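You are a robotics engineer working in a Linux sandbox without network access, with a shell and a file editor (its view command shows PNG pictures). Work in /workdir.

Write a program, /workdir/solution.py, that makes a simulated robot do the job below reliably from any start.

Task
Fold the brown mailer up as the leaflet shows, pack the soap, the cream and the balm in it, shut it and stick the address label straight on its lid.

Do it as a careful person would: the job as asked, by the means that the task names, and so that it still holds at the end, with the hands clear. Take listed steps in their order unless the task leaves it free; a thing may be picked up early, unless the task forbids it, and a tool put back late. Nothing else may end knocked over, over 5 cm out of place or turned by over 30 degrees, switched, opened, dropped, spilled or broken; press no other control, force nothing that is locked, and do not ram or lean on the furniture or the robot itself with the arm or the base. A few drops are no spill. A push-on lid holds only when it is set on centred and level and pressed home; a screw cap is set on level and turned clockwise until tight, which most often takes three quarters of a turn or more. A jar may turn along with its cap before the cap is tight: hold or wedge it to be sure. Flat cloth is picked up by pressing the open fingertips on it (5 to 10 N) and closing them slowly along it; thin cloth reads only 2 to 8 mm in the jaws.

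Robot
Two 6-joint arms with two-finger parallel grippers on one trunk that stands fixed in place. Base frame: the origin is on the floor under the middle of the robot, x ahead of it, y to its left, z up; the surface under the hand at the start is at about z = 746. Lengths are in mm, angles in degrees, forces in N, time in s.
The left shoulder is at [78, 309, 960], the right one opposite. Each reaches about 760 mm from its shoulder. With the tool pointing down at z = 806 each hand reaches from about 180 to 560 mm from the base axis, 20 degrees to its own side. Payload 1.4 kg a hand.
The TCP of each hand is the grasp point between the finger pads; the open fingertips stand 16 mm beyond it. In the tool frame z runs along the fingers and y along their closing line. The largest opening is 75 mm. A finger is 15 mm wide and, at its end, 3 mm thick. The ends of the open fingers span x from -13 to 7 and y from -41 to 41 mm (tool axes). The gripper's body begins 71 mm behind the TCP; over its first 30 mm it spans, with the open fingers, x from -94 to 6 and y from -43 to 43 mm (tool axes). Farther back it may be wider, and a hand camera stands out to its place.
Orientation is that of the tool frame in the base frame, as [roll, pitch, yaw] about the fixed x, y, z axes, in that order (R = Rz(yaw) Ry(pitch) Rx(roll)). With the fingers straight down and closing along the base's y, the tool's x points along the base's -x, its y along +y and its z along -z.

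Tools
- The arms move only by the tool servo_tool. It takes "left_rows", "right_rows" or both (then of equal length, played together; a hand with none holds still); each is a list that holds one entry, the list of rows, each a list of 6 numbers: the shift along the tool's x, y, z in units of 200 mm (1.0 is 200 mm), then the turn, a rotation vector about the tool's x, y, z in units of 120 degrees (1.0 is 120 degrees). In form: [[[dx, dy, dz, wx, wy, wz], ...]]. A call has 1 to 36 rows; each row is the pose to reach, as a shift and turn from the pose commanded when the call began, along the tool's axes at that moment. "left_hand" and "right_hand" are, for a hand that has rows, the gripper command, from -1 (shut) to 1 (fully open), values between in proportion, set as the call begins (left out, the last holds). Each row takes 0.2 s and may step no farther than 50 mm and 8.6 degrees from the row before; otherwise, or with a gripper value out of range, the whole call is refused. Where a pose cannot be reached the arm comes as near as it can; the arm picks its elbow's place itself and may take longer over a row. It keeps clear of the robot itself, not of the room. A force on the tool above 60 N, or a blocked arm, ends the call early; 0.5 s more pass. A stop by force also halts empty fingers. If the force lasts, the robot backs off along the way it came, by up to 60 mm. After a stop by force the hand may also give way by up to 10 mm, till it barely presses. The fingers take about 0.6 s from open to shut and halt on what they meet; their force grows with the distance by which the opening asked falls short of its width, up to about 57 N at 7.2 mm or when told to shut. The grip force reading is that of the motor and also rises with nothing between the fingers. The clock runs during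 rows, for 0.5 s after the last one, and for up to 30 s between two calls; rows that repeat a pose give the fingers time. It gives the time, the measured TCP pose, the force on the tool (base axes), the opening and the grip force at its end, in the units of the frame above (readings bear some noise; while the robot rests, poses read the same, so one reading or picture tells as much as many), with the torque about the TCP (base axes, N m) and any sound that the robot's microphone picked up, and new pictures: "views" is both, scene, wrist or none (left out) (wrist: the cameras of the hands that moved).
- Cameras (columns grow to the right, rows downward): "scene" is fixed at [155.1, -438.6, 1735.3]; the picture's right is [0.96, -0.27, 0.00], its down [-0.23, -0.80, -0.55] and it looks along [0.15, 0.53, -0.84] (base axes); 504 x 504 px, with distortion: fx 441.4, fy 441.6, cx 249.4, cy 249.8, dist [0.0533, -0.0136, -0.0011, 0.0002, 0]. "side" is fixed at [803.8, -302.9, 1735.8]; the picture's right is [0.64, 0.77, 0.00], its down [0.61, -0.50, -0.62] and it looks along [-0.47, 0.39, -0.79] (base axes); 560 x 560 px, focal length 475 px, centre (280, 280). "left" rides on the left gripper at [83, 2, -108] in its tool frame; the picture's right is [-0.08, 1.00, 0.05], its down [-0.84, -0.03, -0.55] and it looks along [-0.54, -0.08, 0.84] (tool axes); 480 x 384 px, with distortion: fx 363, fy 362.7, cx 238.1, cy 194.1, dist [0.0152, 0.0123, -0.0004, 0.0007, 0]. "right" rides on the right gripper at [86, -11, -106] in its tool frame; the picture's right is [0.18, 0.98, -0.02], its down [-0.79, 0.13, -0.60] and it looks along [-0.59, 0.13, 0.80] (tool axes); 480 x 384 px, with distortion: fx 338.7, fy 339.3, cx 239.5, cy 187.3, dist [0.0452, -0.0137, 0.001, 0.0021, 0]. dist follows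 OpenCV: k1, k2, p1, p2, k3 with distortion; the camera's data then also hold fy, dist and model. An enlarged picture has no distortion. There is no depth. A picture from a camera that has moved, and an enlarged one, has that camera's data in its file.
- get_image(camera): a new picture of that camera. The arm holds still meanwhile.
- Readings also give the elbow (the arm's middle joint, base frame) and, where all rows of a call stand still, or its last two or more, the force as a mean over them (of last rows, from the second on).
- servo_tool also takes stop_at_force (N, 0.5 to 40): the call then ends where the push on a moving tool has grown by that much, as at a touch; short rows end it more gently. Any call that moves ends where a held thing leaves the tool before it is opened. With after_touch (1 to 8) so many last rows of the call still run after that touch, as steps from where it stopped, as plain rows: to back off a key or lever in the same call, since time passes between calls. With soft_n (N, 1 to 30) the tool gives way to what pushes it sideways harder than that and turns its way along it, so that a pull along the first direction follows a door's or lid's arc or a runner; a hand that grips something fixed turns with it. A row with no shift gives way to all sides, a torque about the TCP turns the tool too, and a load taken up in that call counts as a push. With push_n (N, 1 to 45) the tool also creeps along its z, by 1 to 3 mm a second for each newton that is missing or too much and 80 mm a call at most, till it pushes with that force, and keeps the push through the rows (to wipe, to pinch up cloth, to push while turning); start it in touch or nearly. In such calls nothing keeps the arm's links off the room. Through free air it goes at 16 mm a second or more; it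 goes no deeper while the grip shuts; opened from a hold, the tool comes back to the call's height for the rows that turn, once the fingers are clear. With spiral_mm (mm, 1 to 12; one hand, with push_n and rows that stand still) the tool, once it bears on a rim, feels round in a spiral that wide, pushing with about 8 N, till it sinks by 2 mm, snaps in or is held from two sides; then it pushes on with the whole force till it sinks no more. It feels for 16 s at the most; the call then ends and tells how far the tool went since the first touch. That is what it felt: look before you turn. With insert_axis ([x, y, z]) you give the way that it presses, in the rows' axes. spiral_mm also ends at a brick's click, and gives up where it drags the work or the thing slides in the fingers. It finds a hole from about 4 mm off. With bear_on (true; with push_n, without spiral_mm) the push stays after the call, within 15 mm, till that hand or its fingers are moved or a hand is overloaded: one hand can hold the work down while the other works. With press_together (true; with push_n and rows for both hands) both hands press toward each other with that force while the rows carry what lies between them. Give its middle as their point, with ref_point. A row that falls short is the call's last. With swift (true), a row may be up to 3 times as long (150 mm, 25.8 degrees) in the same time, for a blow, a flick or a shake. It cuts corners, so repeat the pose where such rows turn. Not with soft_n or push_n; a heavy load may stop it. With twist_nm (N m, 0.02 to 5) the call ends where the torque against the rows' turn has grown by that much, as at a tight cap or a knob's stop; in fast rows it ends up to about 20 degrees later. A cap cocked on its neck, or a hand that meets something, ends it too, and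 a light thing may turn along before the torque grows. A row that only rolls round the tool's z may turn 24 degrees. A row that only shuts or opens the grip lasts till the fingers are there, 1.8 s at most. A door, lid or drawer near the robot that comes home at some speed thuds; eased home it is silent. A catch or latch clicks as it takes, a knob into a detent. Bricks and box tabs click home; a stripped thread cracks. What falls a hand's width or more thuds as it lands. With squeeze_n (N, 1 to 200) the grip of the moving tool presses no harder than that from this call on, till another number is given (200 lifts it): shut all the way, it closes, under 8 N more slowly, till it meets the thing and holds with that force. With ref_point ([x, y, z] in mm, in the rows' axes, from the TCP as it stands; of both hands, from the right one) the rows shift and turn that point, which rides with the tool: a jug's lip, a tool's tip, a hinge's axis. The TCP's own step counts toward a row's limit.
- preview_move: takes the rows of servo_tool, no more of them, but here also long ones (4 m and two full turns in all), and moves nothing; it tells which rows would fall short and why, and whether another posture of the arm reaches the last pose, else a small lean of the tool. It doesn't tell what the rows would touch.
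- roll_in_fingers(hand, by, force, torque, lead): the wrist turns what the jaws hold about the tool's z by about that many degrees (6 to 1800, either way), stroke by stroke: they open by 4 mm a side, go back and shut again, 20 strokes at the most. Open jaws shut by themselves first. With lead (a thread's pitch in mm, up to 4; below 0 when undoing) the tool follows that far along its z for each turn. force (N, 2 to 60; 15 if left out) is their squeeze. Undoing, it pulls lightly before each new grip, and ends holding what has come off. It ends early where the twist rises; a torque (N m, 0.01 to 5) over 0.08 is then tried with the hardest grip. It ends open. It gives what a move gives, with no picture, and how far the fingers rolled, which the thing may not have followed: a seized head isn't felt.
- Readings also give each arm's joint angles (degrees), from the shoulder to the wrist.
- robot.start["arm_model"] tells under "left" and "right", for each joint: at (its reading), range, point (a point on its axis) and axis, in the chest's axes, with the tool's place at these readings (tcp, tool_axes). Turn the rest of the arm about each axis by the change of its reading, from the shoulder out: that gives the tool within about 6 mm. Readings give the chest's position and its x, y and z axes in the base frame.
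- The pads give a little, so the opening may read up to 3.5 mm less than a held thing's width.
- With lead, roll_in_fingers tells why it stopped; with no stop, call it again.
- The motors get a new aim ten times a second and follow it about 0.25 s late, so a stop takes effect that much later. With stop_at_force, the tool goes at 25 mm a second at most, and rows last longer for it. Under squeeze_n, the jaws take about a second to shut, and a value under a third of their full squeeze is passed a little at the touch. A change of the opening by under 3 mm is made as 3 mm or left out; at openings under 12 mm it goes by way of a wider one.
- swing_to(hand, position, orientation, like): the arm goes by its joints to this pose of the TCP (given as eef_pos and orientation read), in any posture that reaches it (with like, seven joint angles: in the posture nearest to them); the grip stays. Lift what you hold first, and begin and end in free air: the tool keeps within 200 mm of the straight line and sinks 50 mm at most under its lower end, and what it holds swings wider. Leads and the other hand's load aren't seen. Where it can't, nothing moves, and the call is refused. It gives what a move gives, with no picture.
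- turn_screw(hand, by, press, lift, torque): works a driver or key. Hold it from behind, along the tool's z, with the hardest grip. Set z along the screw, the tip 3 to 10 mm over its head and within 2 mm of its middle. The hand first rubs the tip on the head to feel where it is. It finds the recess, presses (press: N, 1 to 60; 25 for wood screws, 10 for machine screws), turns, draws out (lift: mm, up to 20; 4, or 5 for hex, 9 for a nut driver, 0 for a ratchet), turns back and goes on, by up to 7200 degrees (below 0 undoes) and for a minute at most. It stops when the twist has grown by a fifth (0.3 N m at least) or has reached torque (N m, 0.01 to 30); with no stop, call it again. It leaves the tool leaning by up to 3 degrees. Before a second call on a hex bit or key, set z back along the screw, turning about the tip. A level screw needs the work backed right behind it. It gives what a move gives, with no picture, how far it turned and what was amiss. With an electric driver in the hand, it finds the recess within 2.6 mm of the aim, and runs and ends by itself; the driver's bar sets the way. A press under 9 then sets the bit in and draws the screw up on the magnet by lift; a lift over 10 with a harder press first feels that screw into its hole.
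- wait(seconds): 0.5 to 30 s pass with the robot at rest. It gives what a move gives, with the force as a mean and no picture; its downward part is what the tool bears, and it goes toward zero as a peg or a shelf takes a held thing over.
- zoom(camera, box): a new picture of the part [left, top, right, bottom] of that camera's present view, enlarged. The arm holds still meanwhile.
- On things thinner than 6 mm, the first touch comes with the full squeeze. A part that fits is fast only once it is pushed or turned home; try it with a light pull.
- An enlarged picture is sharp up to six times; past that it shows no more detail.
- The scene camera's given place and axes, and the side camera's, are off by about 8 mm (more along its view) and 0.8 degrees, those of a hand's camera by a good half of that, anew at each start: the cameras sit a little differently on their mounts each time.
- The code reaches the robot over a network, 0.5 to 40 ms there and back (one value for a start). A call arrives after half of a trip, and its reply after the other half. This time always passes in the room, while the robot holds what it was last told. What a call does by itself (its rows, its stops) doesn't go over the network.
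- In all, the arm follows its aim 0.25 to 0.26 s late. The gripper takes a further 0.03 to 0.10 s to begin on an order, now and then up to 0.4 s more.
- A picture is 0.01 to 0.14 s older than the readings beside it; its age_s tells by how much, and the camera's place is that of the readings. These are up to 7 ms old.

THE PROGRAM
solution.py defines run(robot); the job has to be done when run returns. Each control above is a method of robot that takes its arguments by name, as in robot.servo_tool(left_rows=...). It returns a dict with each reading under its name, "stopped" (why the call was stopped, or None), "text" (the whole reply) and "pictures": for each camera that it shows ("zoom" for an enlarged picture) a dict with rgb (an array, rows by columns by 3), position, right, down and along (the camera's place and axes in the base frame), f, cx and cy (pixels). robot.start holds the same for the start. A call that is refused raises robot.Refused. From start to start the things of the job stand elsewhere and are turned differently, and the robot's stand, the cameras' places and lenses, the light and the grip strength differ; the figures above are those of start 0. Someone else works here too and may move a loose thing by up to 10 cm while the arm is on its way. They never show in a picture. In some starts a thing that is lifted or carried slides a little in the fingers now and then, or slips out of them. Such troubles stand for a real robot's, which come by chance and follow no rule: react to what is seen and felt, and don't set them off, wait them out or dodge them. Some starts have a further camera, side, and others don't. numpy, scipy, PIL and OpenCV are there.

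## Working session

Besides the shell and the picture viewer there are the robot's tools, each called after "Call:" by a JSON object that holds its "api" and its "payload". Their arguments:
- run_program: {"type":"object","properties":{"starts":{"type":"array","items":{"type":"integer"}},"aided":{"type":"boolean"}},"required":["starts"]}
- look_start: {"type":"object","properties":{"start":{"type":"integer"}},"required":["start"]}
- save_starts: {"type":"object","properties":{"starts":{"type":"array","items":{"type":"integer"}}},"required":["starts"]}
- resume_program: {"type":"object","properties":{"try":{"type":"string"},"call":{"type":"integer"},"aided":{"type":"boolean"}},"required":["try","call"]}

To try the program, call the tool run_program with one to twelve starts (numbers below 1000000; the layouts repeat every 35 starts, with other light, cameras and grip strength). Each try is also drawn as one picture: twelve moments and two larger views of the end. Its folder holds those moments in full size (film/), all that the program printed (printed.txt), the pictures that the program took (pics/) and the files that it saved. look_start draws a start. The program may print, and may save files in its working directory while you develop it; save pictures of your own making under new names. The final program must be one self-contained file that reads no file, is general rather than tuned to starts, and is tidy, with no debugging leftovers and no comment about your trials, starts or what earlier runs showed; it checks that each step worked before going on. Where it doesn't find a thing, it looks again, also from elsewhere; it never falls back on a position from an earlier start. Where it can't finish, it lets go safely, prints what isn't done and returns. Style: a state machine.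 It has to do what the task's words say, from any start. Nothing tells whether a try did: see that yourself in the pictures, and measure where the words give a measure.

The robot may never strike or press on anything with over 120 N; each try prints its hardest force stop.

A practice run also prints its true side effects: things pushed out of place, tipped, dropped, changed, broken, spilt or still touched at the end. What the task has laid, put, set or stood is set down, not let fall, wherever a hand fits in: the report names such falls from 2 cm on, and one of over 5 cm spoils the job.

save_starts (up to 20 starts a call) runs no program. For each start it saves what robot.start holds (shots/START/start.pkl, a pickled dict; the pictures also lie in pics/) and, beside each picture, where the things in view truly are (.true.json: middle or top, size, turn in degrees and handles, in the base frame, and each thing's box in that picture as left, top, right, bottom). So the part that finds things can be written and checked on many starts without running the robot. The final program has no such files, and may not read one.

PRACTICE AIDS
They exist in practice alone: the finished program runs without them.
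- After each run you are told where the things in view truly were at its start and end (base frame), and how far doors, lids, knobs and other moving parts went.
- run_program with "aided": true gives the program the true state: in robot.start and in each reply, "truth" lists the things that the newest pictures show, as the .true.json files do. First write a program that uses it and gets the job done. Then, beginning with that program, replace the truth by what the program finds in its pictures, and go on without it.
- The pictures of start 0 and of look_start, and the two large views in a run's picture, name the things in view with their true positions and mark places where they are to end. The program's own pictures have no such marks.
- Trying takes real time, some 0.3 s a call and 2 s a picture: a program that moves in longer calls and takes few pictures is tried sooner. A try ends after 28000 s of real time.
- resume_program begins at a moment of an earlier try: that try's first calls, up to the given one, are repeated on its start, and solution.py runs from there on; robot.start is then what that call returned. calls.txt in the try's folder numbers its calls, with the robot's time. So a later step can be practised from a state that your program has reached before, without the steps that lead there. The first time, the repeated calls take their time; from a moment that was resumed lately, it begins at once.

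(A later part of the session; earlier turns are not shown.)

```bash
cd /workdir && cat src/e_survey.py; python3 tools/layouts.py 2>&1 | head -40
```

```text
from d_plan import *  # DEV


# ---------------------------------------------------------------- the bench

def other(hand):
    return HANDS[1 - HANDS.index(hand)]


class Bench:
    """What is known of the table, and the moves that any step may use."""

    def __init__(self, robot):
        self.rig = Rig(robot)
        self.arms = self.rig.arms
        self.place = None
        self.angles = {}
        self.obstacles = {}
        self.holds, self.grasp = {}, None
        self.packed, self.label = [], None

    def boxes(self):
        """Place and half sizes of all that the hands keep clear of, the robot's own plate included."""
        left, right = (apply(arm.foot(arm.errors), arm.chain.points[0]) for arm in self.arms.values())
        x, y, z = (left + right) / 2
        turn = math.degrees(math.atan2(right[0] - left[0], left[1] - right[1]))
        return [(placed(x, y, turn, z - 74), vec(112, 424, 30)), *self.obstacles.values()]

    def room(self, hand, poses, opening=0.0):
        """Per pose, the room (mm) to the table, each thing on it, the other arm and the joints' ends."""
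        arm, mate = self.arms[hand], self.arms[other(hand)]
        centres, radii, margin = body_spheres(arm, poses, opening, True)
        theirs, their_radii, _ = body_spheres(mate, mate.pose, mate.opening)
        free = [centres[..., 2]] + [box_distance(centres, place, half) for place, half in self.boxes()]
        if self.place is not None:
            free.append(card_distance(centres, self.place, self.angles))
        return np.stack([(f - radii).min(-1) for f in free]
                        + [6 * margin, sphere_gap(centres, radii, theirs, their_radii) - 10,
                           plate_gap(arm, arm.posture(poses)[0], opening)], -1)

    def route(self, hand, target, opening):
        """Row poses through free air to the target; it goes over or round what is in the way."""
        arm = self.arms[hand]
        start = arm.goal
        ends = np.minimum(12.0, self.room(hand, [start, target], opening) - 1.5)

        def spare(poses):
            away = np.array([np.linalg.norm(poses[:, :3, 3] - p[:3, 3], axis=1) for p in (start, target)])
            need = np.minimum(12.0, np.min(ends[:, None] + 0.1 * np.maximum(away - 60, 0)[..., None], 0))
            return (self.room(hand, poses, opening) - need).min(-1)

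        for height, back in ((0, 0), (50, 0), (100, 0), (0, 70), (160, 0), (130, 70), (220, 0), (200, 100), (280, 0)):
            exits = [backed(p, back) for p in (start, target)]
            over = [shifted(p, EZ * max(0, height - apply(p, TIP)[2])) for p in exits]
            stops = [start, *(self.within_reach(hand, p) for p in (exits[0], *over, exits[1])), target]
            path = [p for a, b in zip(stops, stops[1:]) if np.abs(gap(a, b)).max() > 0.05
                    for p in self.rig.sweep(hand, a, b)] or [target]
            fine = np.array([blend(a, b, s) for a, b in zip([start] + path, path) for s in (0.25, 0.5, 0.75, 1)])
            if spare(fine).min() >= 0:
                return path
        corners = search_way(*arm.posture([start, target])[0], lambda q: spare(arm.poses(q)) >= 0)
        note("search", hand, corners is not None and len(corners), ends.min(1), ends.argmin(1))  # TRACE
        if corners is None:
            raise Failure(f"there is no free way for the {hand} hand")
        path = [start]
        for a, b in zip(corners, corners[1:]):
            leg = arm.poses(joint_line(a, b))
            for pose, after in zip(leg, leg[1:]):
                if steps_between(path[-1], after, 40, 7) > 1:
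                    path.append(pose)
            path += [leg[-1]] * 2
        return path[1:-2] + [target]

    def within_reach(self, hand, pose):
        arm = self.arms[hand]
        for _ in range(6):
            q = arm.posture(pose)[0]
            if q[2] > 0:
                break
            pose = shifted(pose, 25 * unit((apply(arm.stand, arm.chain.points[0]) - pose[:3, 3]) * vec(1, 1, 0)))
        if arm.chain.margin(q) > 3:
            return pose
        return arm.true_pose(np.clip(q, arm.chain.low + 3, arm.chain.high - 3), 0.0)

    def go(self, hand, target, grip=None, then=(), speed=60):
        """Travel to the target, then on along straight lines through the poses in then."""
        target = self.arms[hand].relaxed(target, 2)
        path = self.route(hand, target, max(self.arms[hand].opening, grip or 0))
        if then:
            path += [target] + through(target, then, speed)
        self.rig.play({hand: path}, None if grip is None else {hand: grip})

    def rest_pose(self, hand):
        return self.arms[hand].true_pose(vec(-35, -8, 112, 68, 90, 0), 0.0)

    def park(self, *hands):
        self.rig.play({h: self.route(h, self.rest_pose(h), self.arms[h].opening) for h in hands},
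                      {h: 0 for h in hands})

    def find_blank(self):
        """Place the flat blank by the fixed cameras, and those cameras by the blank."""
        found = {}
        for camera in self.rig.fixed:
            view = self.rig.picture(camera)
            ahead = placed(400, 0, 0)
            place, _ = search_blank(view, inv(ahead) @ view.pose, (200, 300), np.arange(-180, 180, 3), 5)
            place = ahead @ place
            view = self.rig.close_up(camera, apply(place, cut_edges({})[0] * 1.08))
            place = place @ search_blank(view, inv(place) @ view.pose, (24, 24), np.arange(-4, 4.1), 2)[0]
            seen, _, good, share = fit_camera(view, inv(place) @ view.pose, {}, [25, 25, 15, 1, 1, 2],
                                              [6, 4, 3, 2, 1.5, 1.2])
            note("blank", camera, good, share, place[:2, 3])  # TRACE
            if good > 130 and share > 0.35:
                found[camera] = (good, place, seen)
        if not found:
            return False
        self.place = max(found.values(), key=lambda f: f[0])[1]
        for camera, (_, _, seen) in found.items():
            self.rig.fixed[camera].pose = self.place @ seen
        self.trusted = list(found)
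        return True

    def sight_blank(self, hand, view, wide):
        """Measure the hand camera's pose against the flat blank and keep it for the arm's calibration."""
        arm = self.arms[hand]
        pose = inv(self.place) @ view.pose
        if wide:
            pose = inv(search_blank(view, pose, (70, 70), np.arange(-10.5, 10.6, 1.5), 3)[0]) @ pose
        seen, info, good, share = fit_camera(view, pose, {}, [30, 30, 30, 5, 5, 5], [8, 6, 4, 3, 2, 1.5, 1.2])
        note("sight", hand, good, share, gap(inv(self.place) @ arm.pose, seen @ inv(arm.eye())))  # TRACE
        if good < 60 or share < 0.62:
            return not wide and self.sight_blank(hand, view, True)
        spread = 3 * np.linalg.inv(info + 1e-6 * np.eye(6)) + np.diag([0.3] * 3 + [0.05] * 3) ** 2
        arm.sights.append((arm.q, arm.slack, self.place, seen, np.linalg.cholesky(np.linalg.inv(spread)).T))
        return True

    def calibrate(self, hand):
        """Look at the blank from many sides, to learn where this hand truly is."""
        arm, s = self.arms[hand], SIGN[hand]
        views = []
        for x, y, z, heading, tilt, spin in (
                (-20, 90, 190, 0, 0, 180), (0, 110, 140, 90, 20, 120), (30, 130, 100, 90, 10, 75),
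                (60, 120, 80, 80, 40, 170), (-30, 150, 80, 90, 50, 215), (-20, 60, 90, 100, 40, 270),
                (-50, 0, 110, 180, 35, 260), (20, -40, 120, 0, 0, 225), (-60, -70, 100, 270, 15, 170),
                (-60, 40, 90, 190, 40, 90), (110, 60, 110, 180, 25, 100), (60, 40, 100, 20, 20, 165),
                (-80, 80, 75, 0, 15, 190)):
            tip = self.place[:3, 3] + vec(x, s * y, z)
            options = [tip_pose(tip, leaning(s * heading, tilt * k, s * (180 + (spin - 180) * k)))
                       for k in (1, 0.85, 0.7, 0.5, 0.3)] + [tip_pose(tip, leaning(s * 150, 25, s * 170))]
            usable = np.flatnonzero(self.room(hand, options).min(-1) > 20)
            if not len(usable):
                continue
            self.go(hand, options[usable[0]])
            views.append(self.rig.picture(hand))
            if len(views) in (3, 8):
                arm.trace_fingers(views)
            if self.sight_blank(hand, views[-1], len(arm.sights) < 5):
                misfit = arm.calibrate()
        if len(arm.sights) < 6 or np.median(misfit) > 4:
            raise Failure(f"the {hand} hand's camera does not make out the blank")
        card = apply(self.place, plan_grid((-100, -80), (220, 80), 10, THICK))
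        pixels = [(view, view.project(card, view.pose)) for view in views]
        arm.tint = np.median(np.vstack([sample(v.layers, px)[sample(v.free, px) > 0.99] for v, px in pixels]), 0)
        note("calibrated", hand, misfit, arm.errors)  # TRACE
```

```bash
cd /workdir && cp view/a.png view/layouts.png && cat > tools/t14.py <<'E'
from data import *
ims=[]
for run in sorted(glob.glob('/workdir/runs/06[56]_start*')):
    r=os.path.basename(run); L=load(r); 
    fs=sorted(glob.glob(run+'/ck_*.pkl'),key=lambda f:int(f.split('_')[-1][:-4]))
    k=1 if r.startswith('066') else -1
    job=job_of(r,k); n=int(fs[k].split('_')[-1][:-4])
    if r.startswith('065'): continue
    e=[e for e in pics(L) if e['n']<=n][-1]
    c,v=view_of(job,e); ims.append(cv2.resize(v.rgb,(360,288)))
sheet(ims,4,'/workdir/view/a.png')
E
cd tools && python3 t14.py
```

```text
(no output)
```

View /workdir/view/layouts.png

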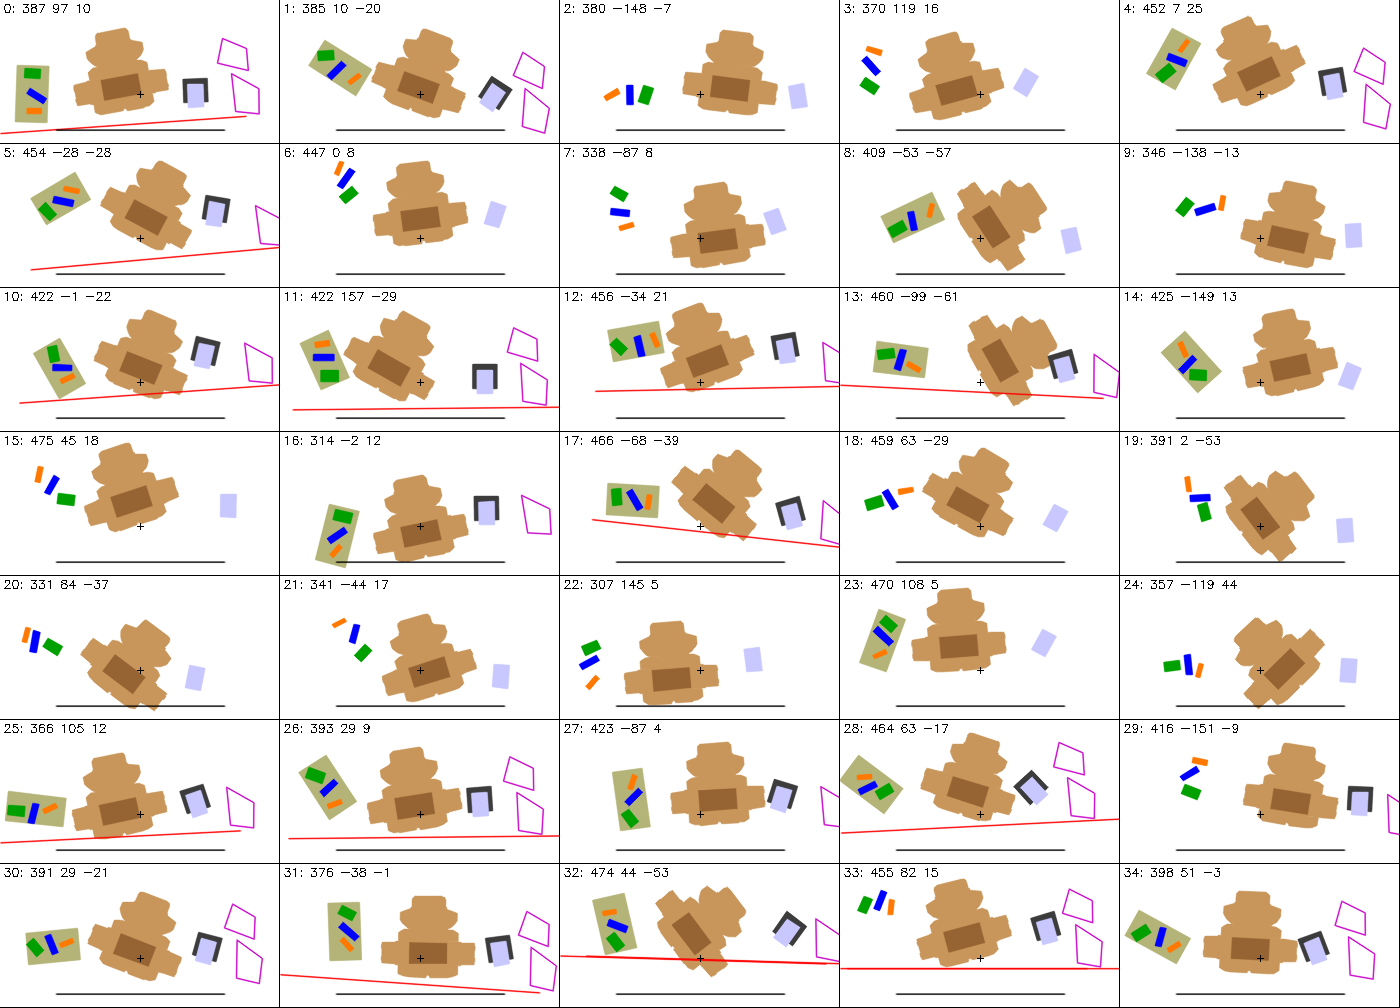

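View /workdir/view/a.png

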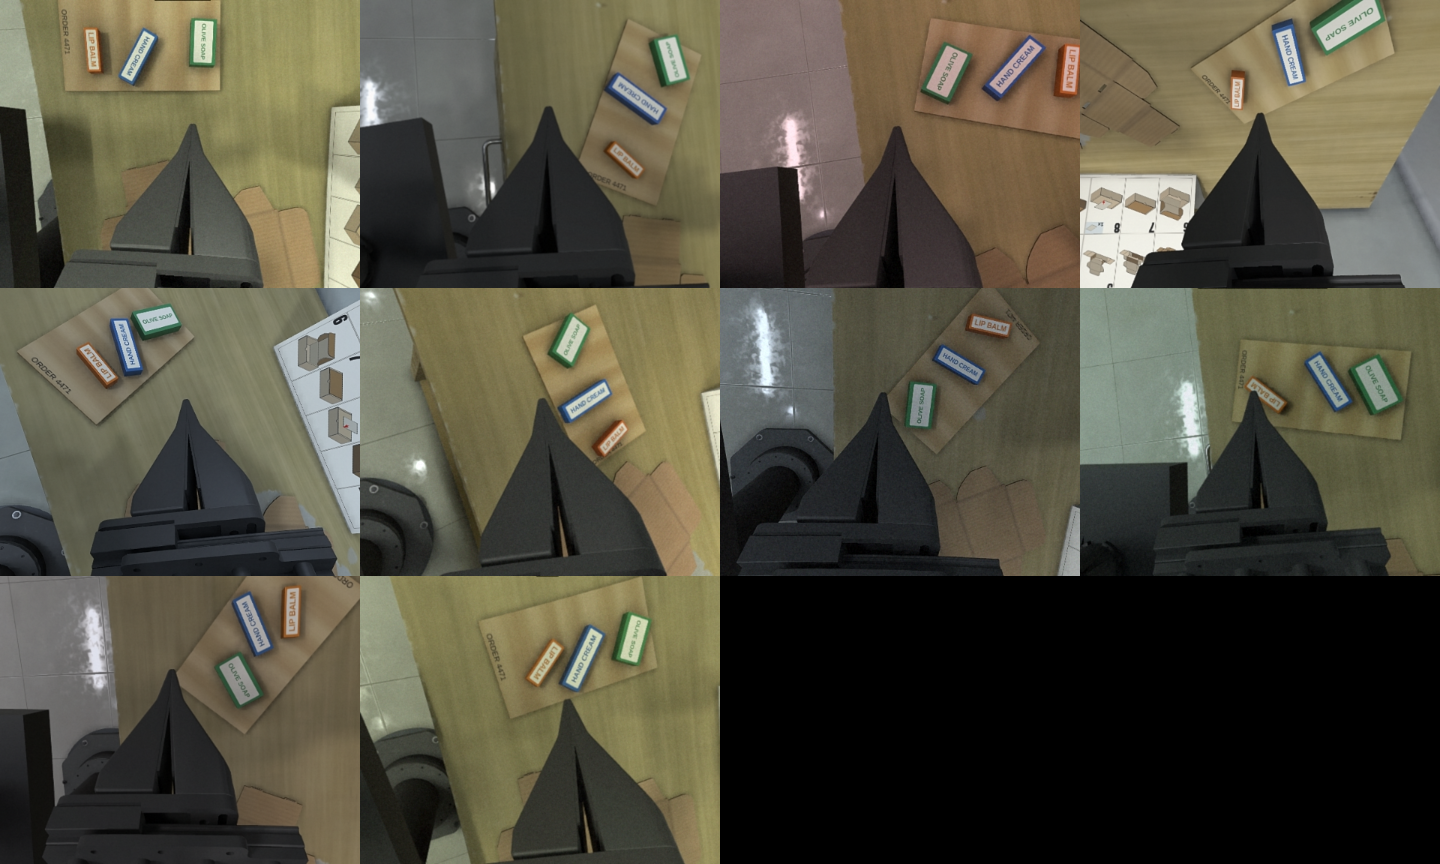

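```bash
cd /workdir && echo --- 117; tools/nr 066 117 "CHECKPOINT tip" "zzz" 200; echo --- 31; tools/nr 066 31 "CHECKPOINT tip" "zzz" 190 | grep -v " N 1[0-9][0-9] l at"
```

```text
--- 117
[84] == CHECKPOINT tip 
[84] choose left (40, 20, 65) [0.3 0.2 0. 0.]
[84] hold right -90/22/162 0.00
[89] rubbed l at [-3.3 226.8 13.] err [-1.3 -2.2 0.9] F [-0.9 2.7 -1.3] w 49.60 Linner=2 Louter=4 Ltop=2
[92] wedged l at [-4.1 227.2 2.5] err [-2.1 4.7 0.9] F [-3.5 4.1 0.5] w 49.60 Louter=0
[93] under l at [5.1 203.5 27.5] err [-14.7 21.2 -10.3] F [-11. 5.3 1.9] w 49.80 Louter=4 box[434, -97, 748] yaw6 tilt0
[94] gripped l at [12.8 198.8 30.] err [-6.9 1.4 1.2] F [-7.1 -1.7 1.9] w 2.00 Linner=26 Louter=0 Ltop=14
[95] hold right -115/44/-126 0.00
[100] swung l at [-54.4 198.1 78.7] err [-5.5 0.6 -3.5] F [4.5 -2.2 -2.2] w 2.00 Lfront ear=-3 Linner=22 Louter=7 Ltop=10 box[406, -101, 801] yaw6 tilt64 front=63
[104] released l at [4.2 234.6 93.3] err [0.3 1.1 0.3] F [-0.6 -0.6 -1.2] w 30.10 Lfront ear=-0 Linner=12 Louter=2 Ltop=2 Router=2 box[433, -97, 770] yaw6 tilt23 front=22
[109] look [5.1 -0.7 -1.] box[433, -97, 769] yaw6 tilt22
[109] == CHECKPOINT prop 
[109] plan left ['87/66/180', '87/66/180', '81/77/180', '81/77/180', '81/77/180', '81/77/180', '81/77/180'] [0. 0. 0.3 0.7 0.6 0.5 0.4]
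[110] hold right -115/44/-54 0.00
[115] raised l at [57. 77.4 87.] err [5.8 -0.6 -8.2] F [5. -0.9 -2.4] w 0.00 back=92 box[434, -101, 748] yaw6 tilt0 front=27 lid=2
[119] let go l at [130.5 76.4 65.4] err [1.5 -1.6 4.3] F [1.8 0.2 0.1] w 0.00 Llid wing=2 back=49 box[433, -101, 748] yaw6 tilt0
[124] look [-4.2 -4.4 0.] 
[124] == CHECKPOINT back 
[124] hold right -130/30/50 1.01
[124] q[-17 36 125 9 61 112] margin 6 plate 140 table 10 mate 291 right inner 7 boxes [35, 112, 323, 1, 543, 475, 634]
[126] !! {'stopped': 'stopped in row 3 (right hand): the force on the tool passed its limit at 64 N (the readings are from after the stop); the commanded pose is now the measured one'}
[127] FAILURE a move of the right hand ended early ['state_back', 'hold_flap', 'hold', 'press', 'play']
[129] wall 238 cpu 10
--- 31
[83] == CHECKPOINT tip 
[83] choose left (40, 20, 65) [0. 0. 0. 0.]
[83] hold right -90/22/162 0.00
[88] rubbed l at [-1.5 226.7 12.6] err [0.5 -2.3 0.5] F [-0.5 2.1 -0.2] w 50.30 Linner=2 Louter=4 Ltop=2
[91] wedged l at [-2.2 222.4 1.5] err [-0.2 -0.1 0.2] F [0.3 2. 1.1] w 50.30 
[92] under l at [17.9 186. 33.9] err [-1.9 3.7 -3.8] F [-5.3 0.4 0.4] w 50.30 Linner=5 Louter=10 Ltop=6 box[400, -50, 746] yaw5 tilt0
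[93] gripped l at [20.3 188.2 28.5] err [0.5 -9.2 -0.3] F [0.9 -3.3 -1.3] w 2.00 Linner=17 Ltop=12 box[400, -49, 746] yaw5 tilt0
[94] hold right -98/44/-90 0.00
[99] swung l at [-52.4 192.8 84.4] err [-3.4 -4.6 2.3] F [3.4 0.1 1.3] w 2.00 Lfront ear=-4 Ltop=10 Router=2 box[368, -46, 798] yaw6 tilt63 front=62
[103] released l at [4.1 231.7 93.] err [0.3 -1.8 -0.1] F [0.6 0. -1.] w 30.00 Lfront ear=-0 Linner=6 Louter=1 Ltop=0 box[396, -44, 767] yaw5 tilt22 front=22
[108] look [1. 5.4 0.] 
[108] == CHECKPOINT prop 
[108] plan left ['105/77/-162', '105/77/-162', '101/88/-162', '90/88/180', '81/77/180', '81/77/180', '81/77/180'] [0. 0. 0.2 0.7 0.6 0.5 0.4]
[109] hold right -115/44/-54 0.00
[114] raised l at [55.6 78.9 85.3] err [4.4 0.9 -9.8] F [4.7 1. -1.7] w 0.00 back=90 box[395, -43, 746] yaw7 tilt0 front=27 lid=2
[118] let go l at [132.1 77. 60.3] err [3.4 -1. -1.] F [0. 0.1 0.4] w 0.00 back=47 box[394, -44, 746] yaw7 tilt0
[123] look [-7.1 -0.5 2.] box[393, -44, 746] yaw7 tilt0
[123] == CHECKPOINT back 
[123] hold right -30/10/150 0.43
[125] plan left ['74/66/-144', '70/77/-162', '69/55/-162', '65/44/-162', '64/33/-162', '60/22/-162', '60/11/-162'] [0.9 0.4 0.4 0.3 0.2 0.2 0.2]
[127] back l at [6. 46. 45.9] err [-7.5 11. 7.4] F [0.1 4.1 6.6] w 0.00 Lback ear=-9 Rback ear=-9 Router=-0 back=141 box[393, -45, 746] yaw7 tilt0 lid=6
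[137] back l at [95.8 72.1 81.9] err [1.1 0.1 1.2] F [-7.1 -1.3 1.7] w 0.00 Lback ear=-20 Rback ear=-20 back=90 lid=2
[142] look [0. -1. 0.] 
[142] == CHECKPOINT front 
[142] choose left (-1, 20, 0) [0. 0. 0.]
[145] front l at [-7.9 27.2 38.1] err [-4.4 1.2 2.6] F [-2.4 -0.1 6.5] w 26.10 Lfront ear=-2 Rfront ear=-2 box[395, -44, 746] yaw7 tilt0 front=137
[155] front l at [-61.5 27.1 84.] err [2. 1.1 -0.4] F [0.4 -0.4 -1.4] w 26.10 Lfront ear=-10 Rfront ear=-10 front=86
[160] look [2. 0. 0.] 
[160] == CHECKPOINT ear left back 
[160] plan left ['83/55/162', '83/55/162', '83/55/162', '83/55/162', '97/55/180', '111/55/-162', '125/55/-144', '125/55/-144', '138/55/-126'] [0. 0.4 0.3 0.2 0.2 0.2 0.2 0.3 0.3]
[162] left back ear l at [44.6 56.8 22.1] err [4.9 0.8 2.4] F [1.1 -0.5 -1.3] w 0.00 Lback ear=160 back=76
[164] left back ear l at [16.1 113.9 16.3] err [-0.7 0.4 -0.1] F [-3.2 -0.4 2.3] w 0.00 Lback ear=95
[169] look [0. 0. 0.] 
[169] == CHECKPOINT ear left front 
[169] plan left ['120/22/-126', '148/33/-126', '131/44/-126', '131/44/-126', '115/44/-144', '115/44/-144', '98/44/-144', '98/44/-144'] [0.2 0.5 0.3 0.3 0.3 0.3 0.4 0.4]
[171] left front ear l at [-39.1 57.9 12.8] err [-6.5 0.4 -1.1] F [1.9 -0.3 -1.4] w 0.00 Lfront ear=163 front=81
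[173] left front ear l at [-12. 103.7 15.4] err [1.6 -0.4 0.9] F [1.1 -1.1 0.1] w 0.00 Lfront ear=97
[178] look [0. 0. 0.] 
[178] == CHECKPOINT flap left 
[180] choose right (-1, -30, 56) [0.2]
[182] took r at [-56.4 -41.6 41.] err [0.1 0.4 0.8] F [-0.1 -0.1 0.3] w 2.30 Rfront ear=-7 box[395, -45, 746] yaw8 tilt0 front=90
[183] plan left ['69/55/-144', '69/55/-144'] [0.1 0.3]
[185] lid l at [58.6 70.1 120.7] err [-1.8 0.1 0.5] F [3.2 -0.1 -1.1] w 0.00 back=92
[187] lid l at [101.7 69.8 111.9] err [0.3 -0.2 -0.8] F [-5.4 -0.3 -0.2] w 0.00 back=90
[192] look [1.8 -0.9 1.] 
[192] choose left (35,) [0. 0. 0.1]
[194] heeled r at [-60.4 -50.6 57.1] err [-1.5 -0.3 -1.9] F [0.3 0.2 0.7] w 2.30 Router=6 Rtop=2 box[393, -51, 767] yaw7 tilt10 front=89
[196] under l at [0.1 190.1 52.8] err [0.2 0.7 -1.3] F [-0.7 0.7 -0.1] w 49.50 Linner=11 Louter=13 Ltop=6 Router=1 box[393, -49, 746] yaw7 tilt0
[197] flap up l at [1.3 37.9 84.2] err [3.3 7.3 -1.9] F [-4.9 4.2 0.9] w 29.60 Linner=16 Louter=90 Ltop=65
[199] flap eased l at [-1.3 174.1 83.5] err [0.7 1. -1.4] F [-1. -0.7 0.3] w 29.60 Linner=6 Louter=35 Ltop=31
[204] look [-6.4 23.5 -0.9] Linner=-6 Louter=56 Ltop=-1 Rfront ear=-10 Router=9 box[387, -24, 777] yaw7 tilt14 front=92
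[204] == CHECKPOINT roll left 
[204] choose left (48,) [0. 0.2 0.3]
[206] over l at [41.5 94. 62.8] err [13.5 10. 13.2] F [-4.9 4. 11.1] w 61.60 Lback ear=97 Linner=2 Louter=91 Ltop=55 Rfront ear=-5 Router=1 back=88 box[398, -52, 746] yaw4 tilt0 front=90
[207] pinch l at [56.1 85.3 67.6] err [28.1 11.4 26.9] F [-0.6 5.3 8.9] w 51.10 Ltop=64 box[399, -53, 746] yaw4 tilt0
[208] pinch l at [56.8 78.5 68.8] err [28.8 -3.3 38.1] F [-2.2 4.4 11.5] w 35.90 Ltop=66
[209] pinch l at [59.2 71.5 67.8] err [31.2 -18.3 43.8] F [-1.5 2.3 10.8] w 19.90 Ltop=74
[210] shut l at [58.7 74. 66.2] err [30.7 -21.3 44.2] F [0. -0.2 7.8] w 0.00 Lback ear=95 Louter=85 Ltop=41
[212] press l at [28.4 96.4 13.1] err [0.4 1.1 -4.9] F [-1.3 3.3 15.6] w 0.00 Louter=91 Ltop=84 box[398, -53, 746] yaw5 tilt0
[213] open l at [24. 110.8 5.] err [-4. 15.5 -12.9] F [-1. 2.5 -0.8] w 23.80 Louter=89 Ltop=45
[214] shut l at [27. 107.4 15.9] err [-1. 12.1 -6.1] F [0.4 0.9 -1.8] w 0.00 
[216] press l at [11.1 116.6 1.2] err [-16.9 21.3 -16.7] F [-4.5 1.4 21.7] w 0.00 Louter=87
[217] open l at [23.3 112.3 11.] err [-4.7 17. -6.9] F [0.4 1.4 0.2] w 23.80 Louter=90 Rfront ear=-6
[218] shut l at [26.4 103.5 19.8] err [-1.6 8.2 -2.2] F [0.2 -0.7 -1.5] w 0.00 
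[220] press l at [5.4 121.4 -4.] err [-22.6 26.1 -22.] F [-5.6 1.9 29.2] w 0.00 Louter=86
[221] open l at [24.1 112.2 14.1] err [-3.9 16.9 -3.8] F [-2.9 2.6 3.] w 23.80 Louter=90
[222] shut l at [24.2 108.4 14.4] err [-3.8 13.1 -7.6] F [-0.2 0.7 -1.2] w 0.00 
[224] press l at [6.2 121.6 -4.4] err [-21.8 26.3 -22.4] F [-3.9 1.6 27.4] w 0.00 Louter=87
[225] open l at [23.5 112.2 13.8] err [-4.5 16.9 -4.2] F [-3. 4.8 0.5] w 23.80 Louter=90
[226] FAILURE the tabs of the left wall did not click home ['state_roll', 'roll_flap']
[228] wall 594 cpu 17
```

```bash
cd /workdir && cat src/i_sides.py
```

```text
from h_walls import *  # DEV


# ---------------------------------------------------------------- the double side walls

def on_flap(outer, roll, along):
    """How far out from the side crease, and how high, a point on the inner wall's outer face is."""
    return (polar(TOP_AT - WIDTH, outer) + polar(INNER_AT - TOP_AT, outer + roll / 2) + polar(along, outer + roll)
            + polar(MID, outer + roll - 90) + (0, MID))


class SideFolder(WallFolder):

    def take_front(self, hand, shapes=()):
        """Grip the front wall from above. That squares it, and the box then goes with this hand."""
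        if self.holds.get(hand) == "front":
            return
        self.release(hand)
        s, opening = SIGN[hand], 44
        upright = self.shape({"front": 90})

        def at(way, lean, v):
            return fork(self.rim("front", (-DEPTH - HEIGHT, s * v), 180, upright), way, THICK, 90, lean, depth=28)

        options = [(w, b, v) for w in (1, -1) for b in range(-40, 41, 10) for v in (24, 40, 56)]
        centres, radii, _ = body_spheres(self.arms[hand], [at(*o) for o in options], 0)
        across = (radii - s * apply(inv(self.place), centres)[..., 1]).max(1)
        pose = at(*self.choose(hand, list(zip(across / 80, options)),
                               [(at, {**upright, **a}, opening) for a in shapes or [{}]], False, ["front"]))
        self.go(hand, shifted(pose, 45 * EZ), opening, [pose])
        self.rig.grip(hand, 0)
        st(self, "took", hand)  # TRACE
        self.holds[hand] = "front"
        if not 1 < self.arms[hand].opening < 5:
            raise Failure("the front wall is not in the fingers")
        self.rig.press(hand, -12 * EZ)
        slip = gap(self.place, self.arms[hand].pose)[:3] - gap(self.place, pose)[:3]
        self.angles, self.grasp = upright, shifted(inv(self.place) @ pose, slip * EY)
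        self.follow(hand)

    def take_side(self, hand):
        """Grip a finished side wall from above, near its front end."""
        if self.holds.get(hand) == "side":
            return
        s = SIGN[hand]
        crease = self.rim("bottom", (-12, s * WIDTH), s * 90)

        def at(lean):
            return fork(crease, s, 9.7, 0, -s * lean, MID, 42)

        pose = at(*self.choose(hand, [(abs(b - 48) / 50, (b,)) for b in range(20, 57, 4)], [(at, self.angles, 36)],
                               skip=[n for n in PANELS if n.startswith(hand) and "wing" not in n]))
        self.go(hand, shifted(pose, 36 * EZ), 36, [pose])
        self.rig.grip(hand, 0)
        st(self, "took", hand)  # TRACE
        self.holds[hand] = "side"
        if not 6 < self.arms[hand].opening < 12:
            raise Failure("the side wall is not in the fingers")
        self.grasp = inv(self.place) @ pose
        self.rig.press(hand, -6 * EZ)

    def follow(self, hand):
        """The box stands where the hand that grips it has got to."""
        pose = self.arms[hand].pose
        turn = placed(0, 0, heading_of(pose @ inv(self.grasp)))
        self.place = shifted(turn, (pose[:3, 3] - apply(turn, self.grasp[:3, 3])) * vec(1, 1, 0))

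    def carry(self, hand, place):
        """Slide the held box to another place."""
        self.shove(hand, [place @ self.grasp] * 2, [np.zeros(3), -8 * EZ], 50)
        self.follow(hand)

    def heel(self, hand, rise):
        """Roll the held box so that its flap on the far side from this hand leaves the table."""
        foot = EAR_END if self.angles[hand + " back ear"] < 45 else WIDTH
        pose = self.place @ hinge(SIGN[hand] * foot * EY, -SIGN[hand] * EX, math.degrees(rise / (foot + INNER_END))) @ self.grasp
        self.shove(hand, [pose, pose], [np.zeros(3), -12 * EZ * (rise == 0)], 40)
        if rise == 0:
            self.follow(hand)

    def raise_flap(self, hand):
        """Carry the side flap up by its edge until the outer wall stands and the inner wall leans in."""
        s, opening = SIGN[hand], 30
        crease = self.rim("bottom", (-2, s * WIDTH), s * 90)
        length = INNER_END - INNER_AT

        def at(lean, outer, roll):
            tilt = np.interp(outer, (10, 90), (40, 25))
            tip = on_flap(outer, roll, length) - polar(15, max(outer + roll, 90 - tilt))
            return fork(crease, s, opening, tilt, -s * lean * min(1, outer / 60), tip[0], max(tip[1], 4))

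        steps = ((10, 8), (25, 12), (45, 16), (65, 22), (82, 32), (92, 50), (94, 75))
        lean, = self.choose(hand, [(b / 200, (b,)) for b in range(0, 41, 5)],
                            [(lambda b, k=k: at(b, *k), self.angles, opening) for k in steps[2::2]])
        self.go(hand, fork(crease, s, 50, 40, 0, 180, 75), 50)
        self.heel(other(hand), 69)
        st(self, "heeled", other(hand))  # TRACE
        self.rig.line(hand, [fork(crease, s, 50, 40, 0, *tip) for tip in ((150, 56), (108, 38))], 50)
        self.heel(other(hand), 0)
        crease = self.rim("bottom", (-2, s * WIDTH), s * 90)
        st(self, "under", hand)  # TRACE
        self.shove(hand, [at(lean, *k) for k in steps[1:]], [crease[:3, :3] @ vec(0, *polar(1, sum(k) + 90)) for k in steps[1:]],
                   60, opening)
        st(self, "flap up", hand)  # TRACE
        self.rig.call("wait", seconds=5)
        self.rig.line(hand, [at(lean, *k) for k in ((85, 55), (65, 40), (45, 28), (32, 22))], 80)
        st(self, "flap eased", hand)  # TRACE
        self.angles.update({hand + " outer": 36, hand + " top": 33, hand + " inner": 3})

    def roll_flap(self, hand):
        """One finger rolls the inner wall over the ears, the other backs the outer wall; then they pinch."""
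        s, wide = SIGN[hand], 62
        crease = self.rim("bottom", (28, s * WIDTH), s * 90)
        outer, roll = self.angles[hand + " outer"], self.angles[hand + " top"] + self.angles[hand + " inner"]

        def over(lean, outer, roll, tilt, off=0.0):
            tip = on_flap(outer, roll, 38) + polar(off + 1, outer + roll - 90) + polar(wide, -tilt)
            less = np.interp(outer + roll, (80, 200), (lean - 22, 0))
            return shifted(fork(crease, s, wide, tilt, s * (less - lean), *tip), -1.2 * less * self.place[:3, 0])

        def astride(lean, opening, height, tilt):
            return fork(crease, s, opening, tilt, -s * lean, MID, height)

        steep = np.clip(112 - outer - roll, 20, 50)
        steps = [(outer, roll, steep, 10), ((outer + 85) / 2, roll + 8, steep)]
        steps += [k for k in ((86, 55, 22), (92, 80, 20)) if k[1] > roll + 8] + [(92, 108, 15)]
        lean, = self.choose(hand, [(b / 50, (b,)) for b in (44, 48)],
                            [(lambda b: over(b, *steps[0]), self.angles, wide),
                             (lambda b: over(b, *steps[-1]), self.angles, wide),
                             (lambda b: astride(b, 12, 25, 0), self.angles, 30)],
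                            skip=[n for n in PANELS if n.startswith(hand) and "wing" not in n])
        self.go(hand, over(lean, *steps[0]), wide)
        self.shove(hand, [over(lean, *k) for k in steps[1:]],
                   [crease[:3, :3] @ vec(0, *polar(1 + k[1] / 40, k[0] + k[1] + 90)) for k in steps[1:]], 45)
        st(self, "over", hand)  # TRACE
        self.rig.heard, self.holds[hand] = "", "side"
        for opening, height, tilt in ((52, 38, 6), (36, 30, 2), (20, 24, 0)):
            self.shove(hand, [astride(lean, opening, height, tilt)] * 2, [-1.5 * EZ] * 2, 50, opening)
            st(self, "pinch", hand)  # TRACE
        self.angles.update({f"{hand} {part}": 90.0 for part in ("outer", "top", "inner", "front ear", "back ear")})
        palm = 66 - 79 * math.cos(math.radians(lean)) + 6.5 * math.sin(math.radians(lean))
        for force in (14, 20, 26, 26):
            self.rig.play({hand: [astride(lean, 9, palm + 4, 0)] * 5}, {hand: 0}, squeeze_n=200)
            st(self, "shut", hand); note(self.rig.heard)  # TRACE
            if self.rig.heard.count("click") > 1:
                break
            if self.arms[hand].opening < 12:
                # The tabs stand on the bottom: with a slack grip the palm presses them into their slots.
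                self.rig.grip(hand, 0, squeeze_n=9)
                self.shove(hand, [astride(lean, 9, palm, 0)] * 4, [-force * EZ] * 4, 30)
                st(self, "press", hand); note(self.rig.heard)  # TRACE
            if self.rig.heard.count("click") < 2:
                self.rig.grip(hand, 24, squeeze_n=200)
                st(self, "open", hand)  # TRACE
        else:
            self.rig.grip(hand, 0, squeeze_n=200)
        if "click" not in self.rig.heard:
            self.angles.update({f"{hand} outer": 70, f"{hand} top": 70, f"{hand} inner": 55})
            raise Failure(f"the tabs of the {hand} wall did not click home")
        self.follow(other(hand))
        self.grasp = inv(self.place) @ self.arms[hand].pose
```

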